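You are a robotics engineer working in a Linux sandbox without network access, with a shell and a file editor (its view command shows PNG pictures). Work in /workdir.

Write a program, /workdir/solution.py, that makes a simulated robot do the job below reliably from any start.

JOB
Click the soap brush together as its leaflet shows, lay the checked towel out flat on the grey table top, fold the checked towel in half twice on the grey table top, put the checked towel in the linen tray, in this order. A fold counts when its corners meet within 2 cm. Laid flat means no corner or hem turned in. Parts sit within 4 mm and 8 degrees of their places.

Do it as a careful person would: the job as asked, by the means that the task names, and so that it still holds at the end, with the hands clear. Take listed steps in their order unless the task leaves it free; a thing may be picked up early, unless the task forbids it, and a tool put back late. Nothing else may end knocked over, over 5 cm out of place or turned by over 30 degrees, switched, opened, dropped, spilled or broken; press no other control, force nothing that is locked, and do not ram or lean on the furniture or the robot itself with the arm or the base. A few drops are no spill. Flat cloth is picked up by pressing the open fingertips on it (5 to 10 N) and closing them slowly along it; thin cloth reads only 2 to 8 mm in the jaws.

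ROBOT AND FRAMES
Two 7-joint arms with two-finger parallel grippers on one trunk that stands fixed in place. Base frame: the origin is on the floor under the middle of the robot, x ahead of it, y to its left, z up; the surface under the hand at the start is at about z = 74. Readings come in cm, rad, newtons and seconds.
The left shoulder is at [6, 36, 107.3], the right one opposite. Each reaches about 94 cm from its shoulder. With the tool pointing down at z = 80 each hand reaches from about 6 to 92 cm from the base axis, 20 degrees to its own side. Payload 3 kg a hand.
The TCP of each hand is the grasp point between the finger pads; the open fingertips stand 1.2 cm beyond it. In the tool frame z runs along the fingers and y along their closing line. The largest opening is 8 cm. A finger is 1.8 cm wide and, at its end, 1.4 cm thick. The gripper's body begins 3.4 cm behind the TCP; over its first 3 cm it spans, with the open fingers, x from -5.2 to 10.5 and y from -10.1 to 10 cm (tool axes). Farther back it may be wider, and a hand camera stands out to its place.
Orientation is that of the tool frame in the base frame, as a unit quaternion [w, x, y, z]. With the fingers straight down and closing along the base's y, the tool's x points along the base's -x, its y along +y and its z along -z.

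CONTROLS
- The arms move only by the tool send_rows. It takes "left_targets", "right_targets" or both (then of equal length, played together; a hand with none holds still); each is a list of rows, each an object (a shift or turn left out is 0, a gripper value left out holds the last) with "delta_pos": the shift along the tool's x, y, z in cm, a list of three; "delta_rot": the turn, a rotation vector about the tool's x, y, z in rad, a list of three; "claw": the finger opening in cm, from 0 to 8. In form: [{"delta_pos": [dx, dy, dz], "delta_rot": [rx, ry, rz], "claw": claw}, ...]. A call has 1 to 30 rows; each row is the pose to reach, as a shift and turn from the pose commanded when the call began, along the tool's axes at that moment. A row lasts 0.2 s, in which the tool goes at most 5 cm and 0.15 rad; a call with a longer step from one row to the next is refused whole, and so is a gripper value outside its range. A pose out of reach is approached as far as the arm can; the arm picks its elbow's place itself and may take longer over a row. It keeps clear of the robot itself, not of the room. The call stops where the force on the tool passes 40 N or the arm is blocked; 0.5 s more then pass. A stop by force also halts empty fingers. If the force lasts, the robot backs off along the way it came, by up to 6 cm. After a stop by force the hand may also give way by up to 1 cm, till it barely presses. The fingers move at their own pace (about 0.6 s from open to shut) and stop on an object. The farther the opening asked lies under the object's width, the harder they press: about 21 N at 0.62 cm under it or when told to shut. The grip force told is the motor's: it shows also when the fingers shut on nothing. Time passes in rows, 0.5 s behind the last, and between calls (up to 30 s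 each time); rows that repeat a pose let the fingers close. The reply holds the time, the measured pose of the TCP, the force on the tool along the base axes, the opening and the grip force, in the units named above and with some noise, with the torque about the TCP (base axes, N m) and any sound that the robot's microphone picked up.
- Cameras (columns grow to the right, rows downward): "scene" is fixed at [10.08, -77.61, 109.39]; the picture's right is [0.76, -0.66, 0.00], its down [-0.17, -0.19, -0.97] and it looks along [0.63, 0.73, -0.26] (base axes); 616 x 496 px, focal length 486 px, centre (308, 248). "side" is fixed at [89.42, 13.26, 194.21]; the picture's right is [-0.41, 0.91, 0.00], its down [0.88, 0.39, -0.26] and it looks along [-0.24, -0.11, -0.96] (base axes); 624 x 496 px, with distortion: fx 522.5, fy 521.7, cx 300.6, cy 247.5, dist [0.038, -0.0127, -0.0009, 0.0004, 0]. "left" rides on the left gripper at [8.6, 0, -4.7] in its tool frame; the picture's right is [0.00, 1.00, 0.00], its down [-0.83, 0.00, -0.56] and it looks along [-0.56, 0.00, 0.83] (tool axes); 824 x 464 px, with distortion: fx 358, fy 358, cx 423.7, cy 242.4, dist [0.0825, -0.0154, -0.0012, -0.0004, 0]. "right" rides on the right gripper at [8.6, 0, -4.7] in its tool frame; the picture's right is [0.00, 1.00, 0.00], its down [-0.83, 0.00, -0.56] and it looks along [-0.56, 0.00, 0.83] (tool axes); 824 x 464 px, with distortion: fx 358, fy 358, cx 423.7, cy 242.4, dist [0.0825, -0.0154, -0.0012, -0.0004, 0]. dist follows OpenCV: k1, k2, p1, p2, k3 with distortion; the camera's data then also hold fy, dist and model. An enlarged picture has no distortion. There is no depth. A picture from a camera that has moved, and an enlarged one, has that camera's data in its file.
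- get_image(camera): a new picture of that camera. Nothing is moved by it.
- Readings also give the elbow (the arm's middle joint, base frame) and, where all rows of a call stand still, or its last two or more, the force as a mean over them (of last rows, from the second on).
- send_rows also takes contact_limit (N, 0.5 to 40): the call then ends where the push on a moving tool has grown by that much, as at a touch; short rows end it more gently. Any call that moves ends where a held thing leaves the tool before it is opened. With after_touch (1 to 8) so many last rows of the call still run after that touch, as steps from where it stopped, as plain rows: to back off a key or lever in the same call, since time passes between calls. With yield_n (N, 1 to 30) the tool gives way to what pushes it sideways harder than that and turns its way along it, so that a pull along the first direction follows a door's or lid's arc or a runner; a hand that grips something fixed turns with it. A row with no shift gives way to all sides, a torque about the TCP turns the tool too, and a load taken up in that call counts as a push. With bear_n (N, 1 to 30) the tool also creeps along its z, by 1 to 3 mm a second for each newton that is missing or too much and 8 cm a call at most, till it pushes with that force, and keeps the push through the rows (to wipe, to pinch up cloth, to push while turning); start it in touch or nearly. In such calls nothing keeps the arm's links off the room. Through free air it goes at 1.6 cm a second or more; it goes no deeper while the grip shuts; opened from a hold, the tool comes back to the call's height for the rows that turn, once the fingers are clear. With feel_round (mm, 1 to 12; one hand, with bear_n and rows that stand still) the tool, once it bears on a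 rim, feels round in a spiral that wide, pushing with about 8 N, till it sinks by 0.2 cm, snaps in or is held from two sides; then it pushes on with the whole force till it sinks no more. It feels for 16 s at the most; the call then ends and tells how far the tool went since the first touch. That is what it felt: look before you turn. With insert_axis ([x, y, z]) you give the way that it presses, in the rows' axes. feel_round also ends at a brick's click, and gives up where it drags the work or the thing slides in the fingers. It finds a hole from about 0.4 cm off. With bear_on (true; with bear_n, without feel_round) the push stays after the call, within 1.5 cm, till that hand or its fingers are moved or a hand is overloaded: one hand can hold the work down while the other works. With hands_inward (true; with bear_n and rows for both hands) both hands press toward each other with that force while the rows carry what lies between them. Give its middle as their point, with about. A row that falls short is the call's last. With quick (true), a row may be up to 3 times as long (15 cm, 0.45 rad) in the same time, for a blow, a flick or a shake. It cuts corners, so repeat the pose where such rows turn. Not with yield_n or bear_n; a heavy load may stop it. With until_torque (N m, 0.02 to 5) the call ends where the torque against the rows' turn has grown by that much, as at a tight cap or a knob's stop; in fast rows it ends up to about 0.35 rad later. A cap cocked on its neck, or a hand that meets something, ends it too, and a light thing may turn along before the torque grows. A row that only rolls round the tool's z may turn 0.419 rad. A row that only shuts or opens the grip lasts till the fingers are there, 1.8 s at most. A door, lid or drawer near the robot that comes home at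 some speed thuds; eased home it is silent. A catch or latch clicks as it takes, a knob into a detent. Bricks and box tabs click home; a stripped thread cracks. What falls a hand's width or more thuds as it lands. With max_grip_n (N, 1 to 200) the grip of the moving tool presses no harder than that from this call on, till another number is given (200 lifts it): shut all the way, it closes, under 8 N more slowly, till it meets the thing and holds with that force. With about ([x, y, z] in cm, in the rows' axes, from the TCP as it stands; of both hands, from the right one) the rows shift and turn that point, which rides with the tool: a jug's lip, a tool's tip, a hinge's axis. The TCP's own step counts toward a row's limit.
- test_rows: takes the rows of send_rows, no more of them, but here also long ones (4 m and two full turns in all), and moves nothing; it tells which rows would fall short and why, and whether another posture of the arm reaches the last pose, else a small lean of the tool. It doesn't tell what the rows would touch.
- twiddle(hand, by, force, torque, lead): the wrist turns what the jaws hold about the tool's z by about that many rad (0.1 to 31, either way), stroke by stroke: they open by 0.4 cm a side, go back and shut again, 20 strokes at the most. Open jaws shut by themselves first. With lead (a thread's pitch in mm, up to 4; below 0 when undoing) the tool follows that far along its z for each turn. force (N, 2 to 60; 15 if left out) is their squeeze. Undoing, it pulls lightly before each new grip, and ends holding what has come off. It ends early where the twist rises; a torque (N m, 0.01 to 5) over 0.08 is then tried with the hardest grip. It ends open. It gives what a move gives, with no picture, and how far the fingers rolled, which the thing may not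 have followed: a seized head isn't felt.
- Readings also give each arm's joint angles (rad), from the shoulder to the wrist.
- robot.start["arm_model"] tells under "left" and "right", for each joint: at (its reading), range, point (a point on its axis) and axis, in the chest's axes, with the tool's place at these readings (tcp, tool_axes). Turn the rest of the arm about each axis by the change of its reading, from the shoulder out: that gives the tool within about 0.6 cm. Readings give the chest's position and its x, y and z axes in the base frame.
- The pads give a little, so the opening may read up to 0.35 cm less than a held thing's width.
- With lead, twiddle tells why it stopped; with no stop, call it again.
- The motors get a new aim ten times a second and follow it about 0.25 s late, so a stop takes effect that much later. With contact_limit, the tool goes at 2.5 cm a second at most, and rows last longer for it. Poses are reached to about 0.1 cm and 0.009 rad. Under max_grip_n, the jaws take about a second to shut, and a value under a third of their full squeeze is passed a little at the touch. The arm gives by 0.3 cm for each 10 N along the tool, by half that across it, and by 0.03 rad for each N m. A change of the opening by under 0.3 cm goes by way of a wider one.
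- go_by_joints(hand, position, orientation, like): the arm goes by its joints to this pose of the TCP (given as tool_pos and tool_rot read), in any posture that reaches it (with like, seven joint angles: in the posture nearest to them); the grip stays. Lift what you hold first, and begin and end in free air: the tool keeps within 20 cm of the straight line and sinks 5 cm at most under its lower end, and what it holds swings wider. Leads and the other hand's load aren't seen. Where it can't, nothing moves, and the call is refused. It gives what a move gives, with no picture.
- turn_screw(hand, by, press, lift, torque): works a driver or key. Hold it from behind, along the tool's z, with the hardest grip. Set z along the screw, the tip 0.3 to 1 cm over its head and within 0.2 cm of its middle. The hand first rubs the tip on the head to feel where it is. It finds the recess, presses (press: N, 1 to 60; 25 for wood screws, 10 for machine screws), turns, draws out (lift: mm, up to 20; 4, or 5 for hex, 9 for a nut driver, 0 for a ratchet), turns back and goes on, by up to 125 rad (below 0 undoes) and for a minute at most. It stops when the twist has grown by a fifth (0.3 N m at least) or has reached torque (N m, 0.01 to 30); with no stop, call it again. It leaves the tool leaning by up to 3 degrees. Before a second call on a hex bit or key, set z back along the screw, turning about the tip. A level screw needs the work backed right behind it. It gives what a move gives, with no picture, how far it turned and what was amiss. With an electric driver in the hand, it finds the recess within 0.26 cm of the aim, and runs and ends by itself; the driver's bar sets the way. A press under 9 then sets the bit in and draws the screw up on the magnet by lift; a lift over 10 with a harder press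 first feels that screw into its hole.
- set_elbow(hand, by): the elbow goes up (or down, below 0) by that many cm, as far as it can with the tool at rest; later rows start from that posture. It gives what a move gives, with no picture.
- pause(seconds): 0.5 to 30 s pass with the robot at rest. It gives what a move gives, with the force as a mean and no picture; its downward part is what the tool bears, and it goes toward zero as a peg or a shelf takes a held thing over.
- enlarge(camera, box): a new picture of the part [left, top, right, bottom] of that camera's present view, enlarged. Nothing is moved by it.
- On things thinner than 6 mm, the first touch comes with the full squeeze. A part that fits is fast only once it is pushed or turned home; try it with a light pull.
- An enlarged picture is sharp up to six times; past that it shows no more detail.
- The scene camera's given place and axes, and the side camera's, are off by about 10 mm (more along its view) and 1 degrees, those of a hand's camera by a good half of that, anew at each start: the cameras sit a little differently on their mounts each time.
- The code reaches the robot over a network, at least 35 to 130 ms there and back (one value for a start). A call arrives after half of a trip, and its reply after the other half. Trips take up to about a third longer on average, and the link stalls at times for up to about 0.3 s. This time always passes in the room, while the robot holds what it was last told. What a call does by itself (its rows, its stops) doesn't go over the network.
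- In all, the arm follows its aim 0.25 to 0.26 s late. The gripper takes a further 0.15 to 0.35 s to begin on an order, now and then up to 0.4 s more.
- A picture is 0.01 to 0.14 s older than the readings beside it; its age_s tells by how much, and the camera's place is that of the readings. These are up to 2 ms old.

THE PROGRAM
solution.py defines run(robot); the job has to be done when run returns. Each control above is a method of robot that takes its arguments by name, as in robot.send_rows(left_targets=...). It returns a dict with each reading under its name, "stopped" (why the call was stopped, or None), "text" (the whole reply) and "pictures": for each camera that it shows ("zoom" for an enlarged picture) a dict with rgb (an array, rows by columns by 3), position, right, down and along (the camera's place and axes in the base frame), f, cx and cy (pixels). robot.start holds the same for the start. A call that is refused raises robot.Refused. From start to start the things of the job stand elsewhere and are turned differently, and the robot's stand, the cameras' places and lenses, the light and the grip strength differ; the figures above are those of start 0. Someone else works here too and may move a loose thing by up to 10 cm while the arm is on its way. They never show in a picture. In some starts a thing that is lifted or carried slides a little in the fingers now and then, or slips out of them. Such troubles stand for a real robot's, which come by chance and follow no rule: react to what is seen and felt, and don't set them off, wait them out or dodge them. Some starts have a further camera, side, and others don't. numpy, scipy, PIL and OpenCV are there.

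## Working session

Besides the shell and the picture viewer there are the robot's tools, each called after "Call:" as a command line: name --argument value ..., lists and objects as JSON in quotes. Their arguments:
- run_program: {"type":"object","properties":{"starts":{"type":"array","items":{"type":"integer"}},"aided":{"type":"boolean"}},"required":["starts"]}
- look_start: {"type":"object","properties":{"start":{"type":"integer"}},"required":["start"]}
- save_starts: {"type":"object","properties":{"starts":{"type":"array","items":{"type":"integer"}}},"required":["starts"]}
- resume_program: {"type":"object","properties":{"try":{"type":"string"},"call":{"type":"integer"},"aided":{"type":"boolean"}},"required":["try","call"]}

Start 0 reads:
time: 0.0
left_tool_pos: [38.92, 35.66, 105.02]
left_tool_rot: [0.0, 0.0, 1.0, 0.0]
left_contact_force: [-0.2, 0.0, -0.5]
left_wrist_torque: [-0.02, 0.0, -0.02]
left_gripper_width: 7.99
left_grip_force: 0.1
left_joint angles: [-0.012, -0.681, 0.023, 2.756, 0.016, 1.066, -0.003]
left_elbow: [-7.36, 35.68, 136.99]
right_tool_pos: [48.25, -5.07, 104.17]
right_tool_rot: [0.0, 0.0, 1.0, 0.0]
right_contact_force: [-0.3, -0.1, 0.3]
right_wrist_torque: [0.01, 0.01, -0.03]
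right_gripper_width: 8.0
right_grip_force: 0.1
right_joint angles: [0.534, -0.04, 0.098, 2.196, 0.005, 0.986, 0.628]
right_elbow: [11.56, -31.63, 139.3]
chest position: [-0.01, 0.01, 107.29]
chest axes: [[1.0, 0.0, 0.0], [0.0, 1.0, 0.0], [0.0, 0.0, 1.0]]
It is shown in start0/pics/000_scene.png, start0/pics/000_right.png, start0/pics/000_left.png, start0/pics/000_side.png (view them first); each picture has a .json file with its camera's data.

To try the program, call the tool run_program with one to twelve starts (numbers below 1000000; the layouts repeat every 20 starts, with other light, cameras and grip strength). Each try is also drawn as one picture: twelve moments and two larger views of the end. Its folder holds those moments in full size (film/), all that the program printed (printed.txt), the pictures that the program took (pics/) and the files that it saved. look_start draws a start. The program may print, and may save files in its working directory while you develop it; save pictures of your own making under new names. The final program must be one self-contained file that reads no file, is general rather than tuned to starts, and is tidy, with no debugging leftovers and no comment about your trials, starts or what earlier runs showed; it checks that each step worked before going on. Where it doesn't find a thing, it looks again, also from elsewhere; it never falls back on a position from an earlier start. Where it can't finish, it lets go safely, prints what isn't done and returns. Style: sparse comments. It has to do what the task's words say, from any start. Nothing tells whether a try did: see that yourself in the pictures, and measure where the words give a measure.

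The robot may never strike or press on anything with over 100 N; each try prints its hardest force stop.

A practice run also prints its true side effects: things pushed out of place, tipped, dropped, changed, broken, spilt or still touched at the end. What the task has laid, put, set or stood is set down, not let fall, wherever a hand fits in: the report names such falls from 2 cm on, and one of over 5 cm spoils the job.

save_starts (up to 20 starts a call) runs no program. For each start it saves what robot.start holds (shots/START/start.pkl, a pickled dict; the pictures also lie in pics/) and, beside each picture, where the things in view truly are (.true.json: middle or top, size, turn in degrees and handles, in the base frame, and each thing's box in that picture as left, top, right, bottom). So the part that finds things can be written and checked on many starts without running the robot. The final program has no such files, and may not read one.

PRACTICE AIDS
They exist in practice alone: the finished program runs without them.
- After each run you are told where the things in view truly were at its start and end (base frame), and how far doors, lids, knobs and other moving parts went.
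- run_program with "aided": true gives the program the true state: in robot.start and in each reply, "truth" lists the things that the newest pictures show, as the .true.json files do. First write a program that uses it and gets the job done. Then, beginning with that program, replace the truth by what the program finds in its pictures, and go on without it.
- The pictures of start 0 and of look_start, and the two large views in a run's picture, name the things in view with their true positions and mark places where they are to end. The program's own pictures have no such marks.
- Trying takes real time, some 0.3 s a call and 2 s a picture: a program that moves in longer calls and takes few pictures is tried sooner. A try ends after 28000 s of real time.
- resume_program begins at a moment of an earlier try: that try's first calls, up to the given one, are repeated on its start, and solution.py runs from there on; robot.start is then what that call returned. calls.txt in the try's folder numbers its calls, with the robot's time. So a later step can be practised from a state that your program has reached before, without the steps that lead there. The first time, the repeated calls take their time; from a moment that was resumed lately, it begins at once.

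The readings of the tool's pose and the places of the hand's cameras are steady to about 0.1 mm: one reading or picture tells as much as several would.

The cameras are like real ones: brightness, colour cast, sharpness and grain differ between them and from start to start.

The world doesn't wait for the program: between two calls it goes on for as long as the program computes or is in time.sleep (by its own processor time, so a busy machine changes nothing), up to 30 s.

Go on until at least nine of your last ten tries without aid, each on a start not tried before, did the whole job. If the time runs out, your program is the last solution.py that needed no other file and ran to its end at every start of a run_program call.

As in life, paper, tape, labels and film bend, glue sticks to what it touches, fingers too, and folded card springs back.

```bash
cd /workdir; ls -laR . | head -50; cat start0/pics/*.json; nproc; free -g; python3 -V; pip list 2>/dev/null
```

```text
.:
total 16
drwxr-xr-x  4 agent agent 4096 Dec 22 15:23 .
drwxr-xr-x 22 root  root  4096 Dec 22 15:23 ..
drwxr-xr-x  2 agent agent 4096 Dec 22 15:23 pics
drwxr-xr-x  3 agent agent 4096 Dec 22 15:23 start0

./pics:
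total 8
drwxr-xr-x 2 agent agent 4096 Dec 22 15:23 .
drwxr-xr-x 4 agent agent 4096 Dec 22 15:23 ..

./start0:
total 12
drwxr-xr-x 3 agent agent 4096 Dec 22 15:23 .
drwxr-xr-x 4 agent agent 4096 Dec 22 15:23 ..
drwxr-xr-x 2 agent agent 4096 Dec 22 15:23 pics

./start0/pics:
total 1788
drwxr-xr-x 2 agent agent   4096 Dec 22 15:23 .
drwxr-xr-x 3 agent agent   4096 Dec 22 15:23 ..
-rw-r--r-- 1 agent agent    272 Jan  1  1970 000_left.json
-rw-r--r-- 1 agent agent 459675 Jan  1  1970 000_left.png
-rw-r--r-- 1 agent agent    273 Jan  1  1970 000_right.json
-rw-r--r-- 1 agent agent 451174 Jan  1  1970 000_right.png
-rw-r--r-- 1 agent agent    196 Jan  1  1970 000_scene.json
-rw-r--r-- 1 agent agent 431365 Jan  1  1970 000_scene.png
-rw-r--r-- 1 agent agent    274 Jan  1  1970 000_side.json
-rw-r--r-- 1 agent agent 452120 Jan  1  1970 000_side.png
{"position": [30.23, 35.72, 109.72], "right": [-0.0007, 1.0, 0.0008], "down": [0.8262, 0.0001, 0.5633], "along": [0.5633, 0.001, -0.8262], "f": 358.0, "cx": 423.7, "cy": 242.4, "fy": 358.0, "dist": [0.0825, -0.0154, -0.0012, -0.0004, 0], "model": "radial", "age_s": 0.042}{"position": [39.69, -5.11, 108.87], "right": [-0.0005, 1.0, 0.0006], "down": [0.8263, 0.0001, 0.5632], "along": [0.5632, 0.0009, -0.8263], "f": 358.0, "cx": 423.7, "cy": 242.4, "fy": 358.0, "dist": [0.0825, -0.0154, -0.0012, -0.0004, 0], "model": "radial", "age_s": 0.047}{"position": [10.08, -77.61, 109.39], "right": [0.7551, -0.6556, 0.0], "down": [-0.1679, -0.1933, -0.9667], "along": [0.6338, 0.7299, -0.256], "f": 486.3, "cx": 308.0, "cy": 248.0, "age_s": 0.099}{"position": [89.42, 13.26, 194.21], "right": [-0.4093, 0.9124, 0.0], "down": [0.8798, 0.3947, -0.2648], "along": [-0.2416, -0.1084, -0.9643], "f": 522.5, "cx": 300.6, "cy": 247.5, "fy": 521.7, "dist": [0.038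, -0.0127, -0.0009, 0.0004, 0], "model": "radial", "age_s": 0.083}2
               total        used        free      shared  buff/cache   available
Mem:               3           0           3           0           0           3
Swap:              0           0           0
Python 3.13.15
```

View /workdir/start0/pics/000_scene.png

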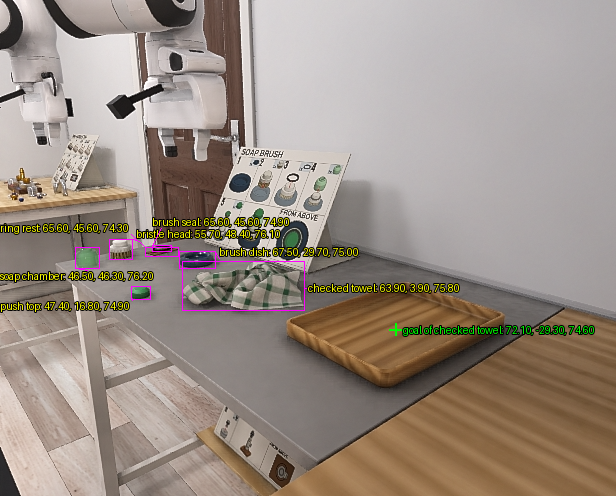

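View /workdir/start0/pics/000_right.png

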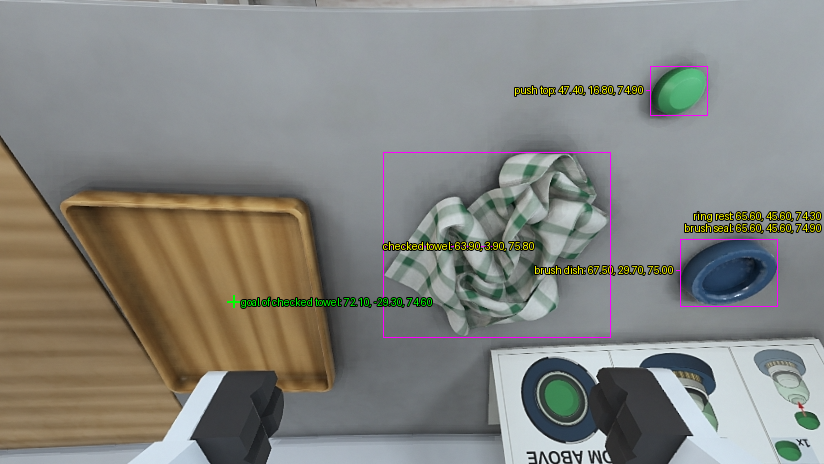

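View /workdir/start0/pics/000_left.png

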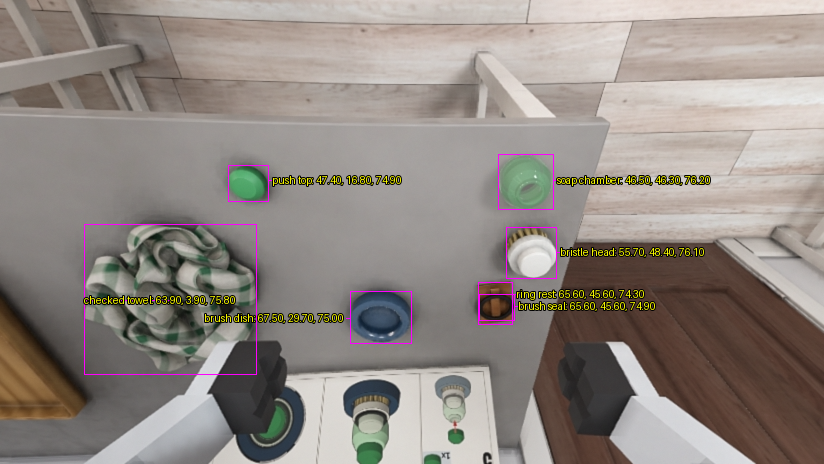

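View /workdir/start0/pics/000_side.png

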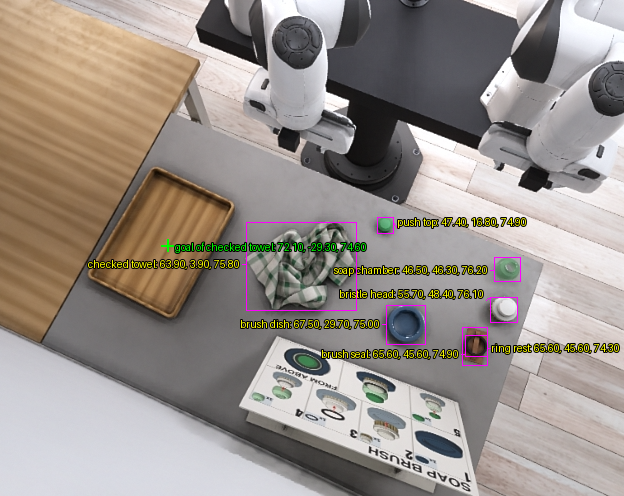

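Call:
save_starts --starts '[0,1,2,3,4,5,6,7,8,9,10,11,12,13,14,15,16,17,18,19]'

```text
shots/0: start.pkl, pics/000_scene.true.json, pics/000_right.true.json, pics/000_left.true.json, pics/000_side.true.json
shots/1: start.pkl, pics/000_scene.true.json, pics/000_right.true.json, pics/000_left.true.json, pics/000_side.true.json
shots/2: start.pkl, pics/000_scene.true.json, pics/000_right.true.json, pics/000_left.true.json, pics/000_side.true.json
shots/3: start.pkl, pics/000_scene.true.json, pics/000_right.true.json, pics/000_left.true.json, pics/000_side.true.json
shots/4: start.pkl, pics/000_scene.true.json, pics/000_right.true.json, pics/000_left.true.json, pics/000_side.true.json
shots/5: start.pkl, pics/000_scene.true.json, pics/000_right.true.json, pics/000_left.true.json, pics/000_side.true.json
shots/6: start.pkl, pics/000_scene.true.json, pics/000_right.true.json, pics/000_left.true.json, pics/000_side.true.json
shots/7: start.pkl, pics/000_scene.true.json, pics/000_right.true.json, pics/000_left.true.json, pics/000_side.true.json
shots/8: start.pkl, pics/000_scene.true.json, pics/000_right.true.json, pics/000_left.true.json, pics/000_side.true.json
shots/9: start.pkl, pics/000_scene.true.json, pics/000_right.true.json, pics/000_left.true.json, pics/000_side.true.json
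shots/10: start.pkl, pics/000_scene.true.json, pics/000_right.true.json, pics/000_left.true.json, pics/000_side.true.json
shots/11: start.pkl, pics/000_scene.true.json, pics/000_right.true.json, pics/000_left.true.json, pics/000_side.true.json
shots/12: start.pkl, pics/000_scene.true.json, pics/000_right.true.json, pics/000_left.true.json, pics/000_side.true.json
shots/13: start.pkl, pics/000_scene.true.json, pics/000_right.true.json, pics/000_left.true.json, pics/000_side.true.json
shots/14: start.pkl, pics/000_scene.true.json, pics/000_right.true.json, pics/000_left.true.json, pics/000_side.true.json
shots/15: start.pkl, pics/000_scene.true.json, pics/000_right.true.json, pics/000_left.true.json, pics/000_side.true.json
shots/16: start.pkl, pics/000_scene.true.json, pics/000_right.true.json, pics/000_left.true.json, pics/000_side.true.json
shots/17: start.pkl, pics/000_scene.true.json, pics/000_right.true.json, pics/000_left.true.json, pics/000_side.true.json
shots/18: start.pkl, pics/000_scene.true.json, pics/000_right.true.json, pics/000_left.true.json, pics/000_side.true.json
shots/19: start.pkl, pics/000_scene.true.json, pics/000_right.true.json, pics/000_left.true.json, pics/000_side.true.json
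```

```bash
cd /workdir; ls shots/0 shots/0/pics; cat shots/0/pics/000_side.true.json; python3 -c "
import pickle
d=pickle.load(open('shots/0/start.pkl','rb'))
for k,v in d.items():
    if k=='pictures':
        for c,p in v.items(): print(c,{a:(b if a!='rgb' else b.shape) for a,b in p.items()})
    else: print(k,v)
"; python3 -c "
import numpy,scipy,cv2,PIL;print(numpy.__version__,scipy.__version__,cv2.__version__,PIL.__version__)"; python3 -c "help('modules')" 2>/dev/null | tail -80; which gcc g++ cc clang
```

```text
shots/0:
pics
start.pkl

shots/0/pics:
000_left.json
000_left.png
000_left.true.json
000_right.json
000_right.png
000_right.true.json
000_scene.json
000_scene.png
000_scene.true.json
000_side.json
000_side.png
000_side.true.json
{"time_s": 0.0, "things": [{"name": "brush dish", "centre": [67.5, 29.7, 75.0], "size": [8.6, 8.6, 2.0], "yaw": 58.0, "tilt": 0, "foot_top_z": [74.0, 76.0], "box": [386, 305, 425, 344]}, {"name": "bristle head", "centre": [55.7, 48.4, 76.1], "size": [5.4, 5.4, 4.3], "yaw": 150.0, "tilt": 0, "foot_top_z": [74.0, 78.3], "box": [490, 297, 517, 322]}, {"name": "brush seal", "centre": [65.6, 45.6, 74.9], "size": [4.8, 4.8, 0.4], "yaw": -81.0, "tilt": 0, "foot_top_z": [74.7, 75.1], "box": [465, 335, 487, 356]}, {"name": "soap chamber", "centre": [46.5, 46.3, 76.2], "size": [5.2, 5.2, 4.4], "yaw": 35.0, "tilt": 0, "foot_top_z": [74.0, 78.4], "box": [494, 257, 520, 281]}, {"name": "push top", "centre": [47.4, 16.8, 74.9], "size": [3.6, 3.6, 1.9], "yaw": 119.0, "tilt": 0, "foot_top_z": [74.0, 75.9], "box": [377, 217, 393, 233]}, {"name": "checked towel", "centre": [63.9, 3.9, 75.8], "corners": [[52.5, 4.5, 75.0], [68.1, -10.3, 74.1], [76.6, 0.6, 75.2], [59.2, 14.0, 75.0]], "top_z": 79.5, "own_corners": [[53.0, 9.6, 74.1], [64.1, 10.3, 74.2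], [66.4, 9.8, 74.1], [68.1, -10.3, 74.1]], "lies_open": 0.23, "box": [246, 222, 356, 310]}, {"name": "grey table top", "top": [72.7, 5.2, 74.0], "size": [96.0, 61.5], "yaw": -90.0}, {"name": "linen tray", "top": [72.1, -29.3, 74.6], "size": [21.3, 29.3], "yaw": -92.0}, {"name": "ring rest", "centre": [65.6, 45.6, 74.3], "size": [4.4, 7.4, 0.7], "yaw": -81.0, "tilt": 0, "foot_top_z": [74.0, 74.7], "box": [462, 327, 487, 365]}]}stopped None
text time: 0.0
left_tool_pos: [38.92, 35.66, 105.02]
left_tool_rot: [0.0, 0.0, 1.0, 0.0]
left_contact_force: [-0.2, 0.0, -0.5]
left_wrist_torque: [-0.02, 0.0, -0.02]
left_gripper_width: 7.99
left_grip_force: 0.1
left_joint angles: [-0.012, -0.681, 0.023, 2.756, 0.016, 1.066, -0.003]
left_elbow: [-7.36, 35.68, 136.99]
right_tool_pos: [48.25, -5.07, 104.17]
right_tool_rot: [0.0, 0.0, 1.0, 0.0]
right_contact_force: [-0.3, -0.1, 0.3]
right_wrist_torque: [0.01, 0.01, -0.03]
right_gripper_width: 8.0
right_grip_force: 0.1
right_joint angles: [0.534, -0.04, 0.098, 2.196, 0.005, 0.986, 0.628]
right_elbow: [11.56, -31.63, 139.3]
chest position: [-0.01, 0.01, 107.29]
chest axes: [[1.0, 0.0, 0.0], [0.0, 1.0, 0.0], [0.0, 0.0, 1.0]]
time 0.0
left_tool_pos [38.92, 35.66, 105.02]
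left_tool_rot [0.0, 0.0, 1.0, 0.0]
left_contact_force [-0.2, 0.0, -0.5]
left_wrist_torque [-0.02, 0.0, -0.02]
left_gripper_width 7.99
left_grip_force 0.1
left_joint angles [-0.012, -0.681, 0.023, 2.756, 0.016, 1.066, -0.003]
left_elbow [-7.36, 35.68, 136.99]
right_tool_pos [48.25, -5.07, 104.17]
right_tool_rot [0.0, 0.0, 1.0, 0.0]
right_contact_force [-0.3, -0.1, 0.3]
right_wrist_torque [0.01, 0.01, -0.03]
right_gripper_width 8.0
right_grip_force 0.1
right_joint angles [0.534, -0.04, 0.098, 2.196, 0.005, 0.986, 0.628]
right_elbow [11.56, -31.63, 139.3]
chest position [-0.01, 0.01, 107.29]
chest axes [[1.0, 0.0, 0.0], [0.0, 1.0, 0.0], [0.0, 0.0, 1.0]]
scene {'position': array([ 10.08, -77.61, 109.39]), 'right': array([ 0.7551, -0.6556,  0.    ]), 'down': array([-0.1679, -0.1933, -0.9667]), 'along': array([ 0.6338,  0.7299, -0.256 ]), 'f': 486.3, 'cx': 308.0, 'cy': 248.0, 'age_s': 0.099, 'rgb': (496, 616, 3)}
right {'position': array([ 39.69,  -5.11, 108.87]), 'right': array([-5.e-04,  1.e+00,  6.e-04]), 'down': array([8.263e-01, 1.000e-04, 5.632e-01]), 'along': array([ 0.5632,  0.0009, -0.8263]), 'f': 358.0, 'cx': 423.7, 'cy': 242.4, 'fy': 358.0, 'dist': array([ 0.0825, -0.0154, -0.0012, -0.0004,  0.    ]), 'model': 'radial', 'age_s': 0.047, 'rgb': (464, 824, 3)}
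left {'position': array([ 30.23,  35.72, 109.72]), 'right': array([-7.e-04,  1.e+00,  8.e-04]), 'down': array([8.262e-01, 1.000e-04, 5.633e-01]), 'along': array([ 0.5633,  0.001 , -0.8262]), 'f': 358.0, 'cx': 423.7, 'cy': 242.4, 'fy': 358.0, 'dist': array([ 0.0825, -0.0154, -0.0012, -0.0004,  0.    ]), 'model': 'radial', 'age_s': 0.042, 'rgb': (464, 824, 3)}
side {'position': array([ 89.42,  13.26, 194.21]), 'right': array([-0.4093,  0.9124,  0.    ]), 'down': array([ 0.8798,  0.3947, -0.2648]), 'along': array([-0.2416, -0.1084, -0.9643]), 'f': 522.5, 'cx': 300.6, 'cy': 247.5, 'fy': 521.7, 'dist': array([ 0.038 , -0.0127, -0.0009,  0.0004,  0.    ]), 'model': 'radial', 'age_s': 0.083, 'rgb': (496, 624, 3)}
arm_model {'left': {'at': [-0.01239, -0.6812, 0.02182, 2.7557, 0.01588, 1.06709, -0.00297], 'range': [[-2.86234, 2.86234], [-1.72788, 1.72788], [-2.86234, 2.86234], [0.10472, 3.03687], [-2.86234, 2.86234], [-0.57596, 3.12414], [-3.64774, 2.07694]], 'point': [[6.0, 36.0, 0.0], [6.0, 36.0, 0.0], [-13.9, 35.75, 24.55], [-7.49, 35.65, 29.74], [30.12, 35.64, 18.43], [30.12, 35.64, 18.43], [38.92, 35.66, 7.73]], 'axis': [[0.0, 0.0, -1.0], [-0.0125, 0.9999, 0.0], [0.6297, 0.0078, -0.7768], [0.0046, 0.9999, 0.0138], [-0.8758, -0.0027, 0.4827], [-0.0031, 1.0, 0.0], [0.0, 0.0, 1.0]], 'slides': [False, False, False, False, False, False, False], 'tcp': [38.92, 35.66, -2.27], 'tool_axes': [[-1.0, 0.0, 0.0], [0.0, 1.0, 0.0], [0.0, 0.0, -1.0]]}, 'right': {'at': [0.53442, -0.03962, 0.09687, 2.1951, 0.00454, 0.98611, 0.62867], 'range': [[-2.86234, 2.86234], [-1.72788, 1.72788], [-2.86234, 2.86234], [0.10472, 3.03687], [-2.86234, 2.86234], [-0.57596, 3.12414], [-3.64774, 2.07694]], 'point': [[6.0, -36.0, 0.0], [6.0, -36.0, 0.0], [4.92, -36.64, 31.58], [11.57, -31.77, 31.9], [41.13, -10.23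, 17.58], [41.13, -10.23, 17.58], [48.25, -5.06, 6.88]], 'axis': [[0.0, 0.0, 1.0], [-0.5093, 0.8606, 0.0], [-0.0342, -0.0202, 0.9992], [-0.5901, 0.8073, -0.0038], [0.6744, 0.4904, -0.552], [-0.5881, 0.8088, 0.0], [0.0, -0.0001, -1.0]], 'slides': [False, False, False, False, False, False, False], 'tcp': [48.25, -5.06, -3.12], 'tool_axes': [[-1.0, 0.0, 0.0], [0.0, 1.0, -0.0001], [0.0, -0.0001, -1.0]]}}
2.3.5 1.16.1 4.12.0 12.3.0
__future__          _string             fileinput           resource
__hello__           _strptime           fnmatch             rlcompleter
__phello__          _struct             fractions           robot_link
_abc                _suggestions        fsspec              runpy
_aix_support        _symtable           ftplib              sched
_android_support    _sysconfig          functools           scipy
_apple_support      _sysconfigdata__linux_x86_64-linux-gnu gc                  secrets
_ast                _testbuffer         genericpath         select
_asyncio            _testcapi           getopt              selectors
_bisect             _testclinic         getpass             shelve
_blake2             _testclinic_limited gettext             shlex
_bz2                _testexternalinspection glfw                shutil
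_codecs             _testimportmultiple glob                signal
_codecs_cn          _testinternalcapi   graphlib            site
_codecs_hk          _testlimitedcapi    grp                 smtplib
_codecs_iso2022     _testmultiphase     gzip                socket
_codecs_jp          _testsinglephase    hashlib             socketserver
_codecs_kr          _thread             heapq               sqlite3
_codecs_tw          _threading_local    hmac                sre_compile
_collections        _tokenize           html                sre_constants
_collections_abc    _tracemalloc        http                sre_parse
_colorize           _typing             idlelib             ssl
_compat_pickle      _uuid               imaplib             stat
_compression        _warnings           importlib           statistics
_contextvars        _weakref            importlib_resources string
_csv                _weakrefset         inspect             stringprep
_ctypes             _xxtestfuzz         io                  struct
_ctypes_test        _zoneinfo           ipaddress           subprocess
_curses             abc                 itertools           symtable
_curses_panel       absl                json                sys
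_datetime           antigravity         keyword             sysconfig
_dbm                argparse            linecache           syslog
_decimal            array               locale              tabnanny
_elementtree        ast                 logging             tarfile
_functools          asyncio             lzma                tempfile
_gdbm               atexit              mailbox             termios
_hashlib            base64              marshal             test
_heapq              bdb                 math                textwrap
_imp                binascii            mimetypes           this
_interpchannels     bisect              mmap                threading
_interpqueues       builtins            modulefinder        time
_interpreters       bz2                 mujoco              timeit
_io                 cProfile            multiprocessing     tkinter
_ios_support        calendar            netrc               token
_json               cmath               ntpath              tokenize
_locale             cmd                 nturl2path          tomllib
_lsprof             code                numbers             trace
_lzma               codecs              numpy               traceback
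_markupbase         codeop              opcode              tracemalloc
_md5                collections         operator            tty
_multibytecodec     colorsys            optparse            turtle
_multiprocessing    compileall          os                  turtledemo
_opcode             concurrent          pathlib             types
_opcode_metadata    configparser        pdb                 typing
_operator           contextlib          pickle              typing_extensions
_osx_support        contextvars         pickletools         unicodedata
_pickle             copy                pkgutil             unittest
_posixshmem         copyreg             platform            urllib
_posixsubprocess    csv                 plistlib            uuid
_py_abc             ctypes              poplib              venv
_pydatetime         curses              posix               warnings
_pydecimal          cv2                 posixpath           wave
_pyio               dataclasses         pprint              weakref
_pylong             datetime            profile             webbrowser
_pyrepl             dbm                 pstats              wsgiref
_queue              decimal             pty                 xml
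_random             difflib             pwd                 xmlrpc
_sha1               dis                 py_compile          xxlimited
_sha2               doctest             pyclbr              xxlimited_35
_sha3               email               pydoc               xxsubtype
_signal             encodings           pydoc_data          zipapp
_sitebuiltins       ensurepip           pyexpat             zipfile
_socket             enum                queue               zipimport
_sqlite3            errno               quopri              zipp
_sre                etils               random              zlib
_ssl                faulthandler        re                  zoneinfo

Enter any module name to get more help.  Or, type "modules spam" to search
for modules whose name or summary contain the string "spam".
which: no gcc in (/usr/local/sbin:/usr/local/bin:/usr/sbin:/usr/bin:/sbin:/bin)
which: no g++ in (/usr/local/sbin:/usr/local/bin:/usr/sbin:/usr/bin:/sbin:/bin)
which: no cc in (/usr/local/sbin:/usr/local/bin:/usr/sbin:/usr/bin:/sbin:/bin)
which: no clang in (/usr/local/sbin:/usr/local/bin:/usr/sbin:/usr/bin:/sbin:/bin)
```

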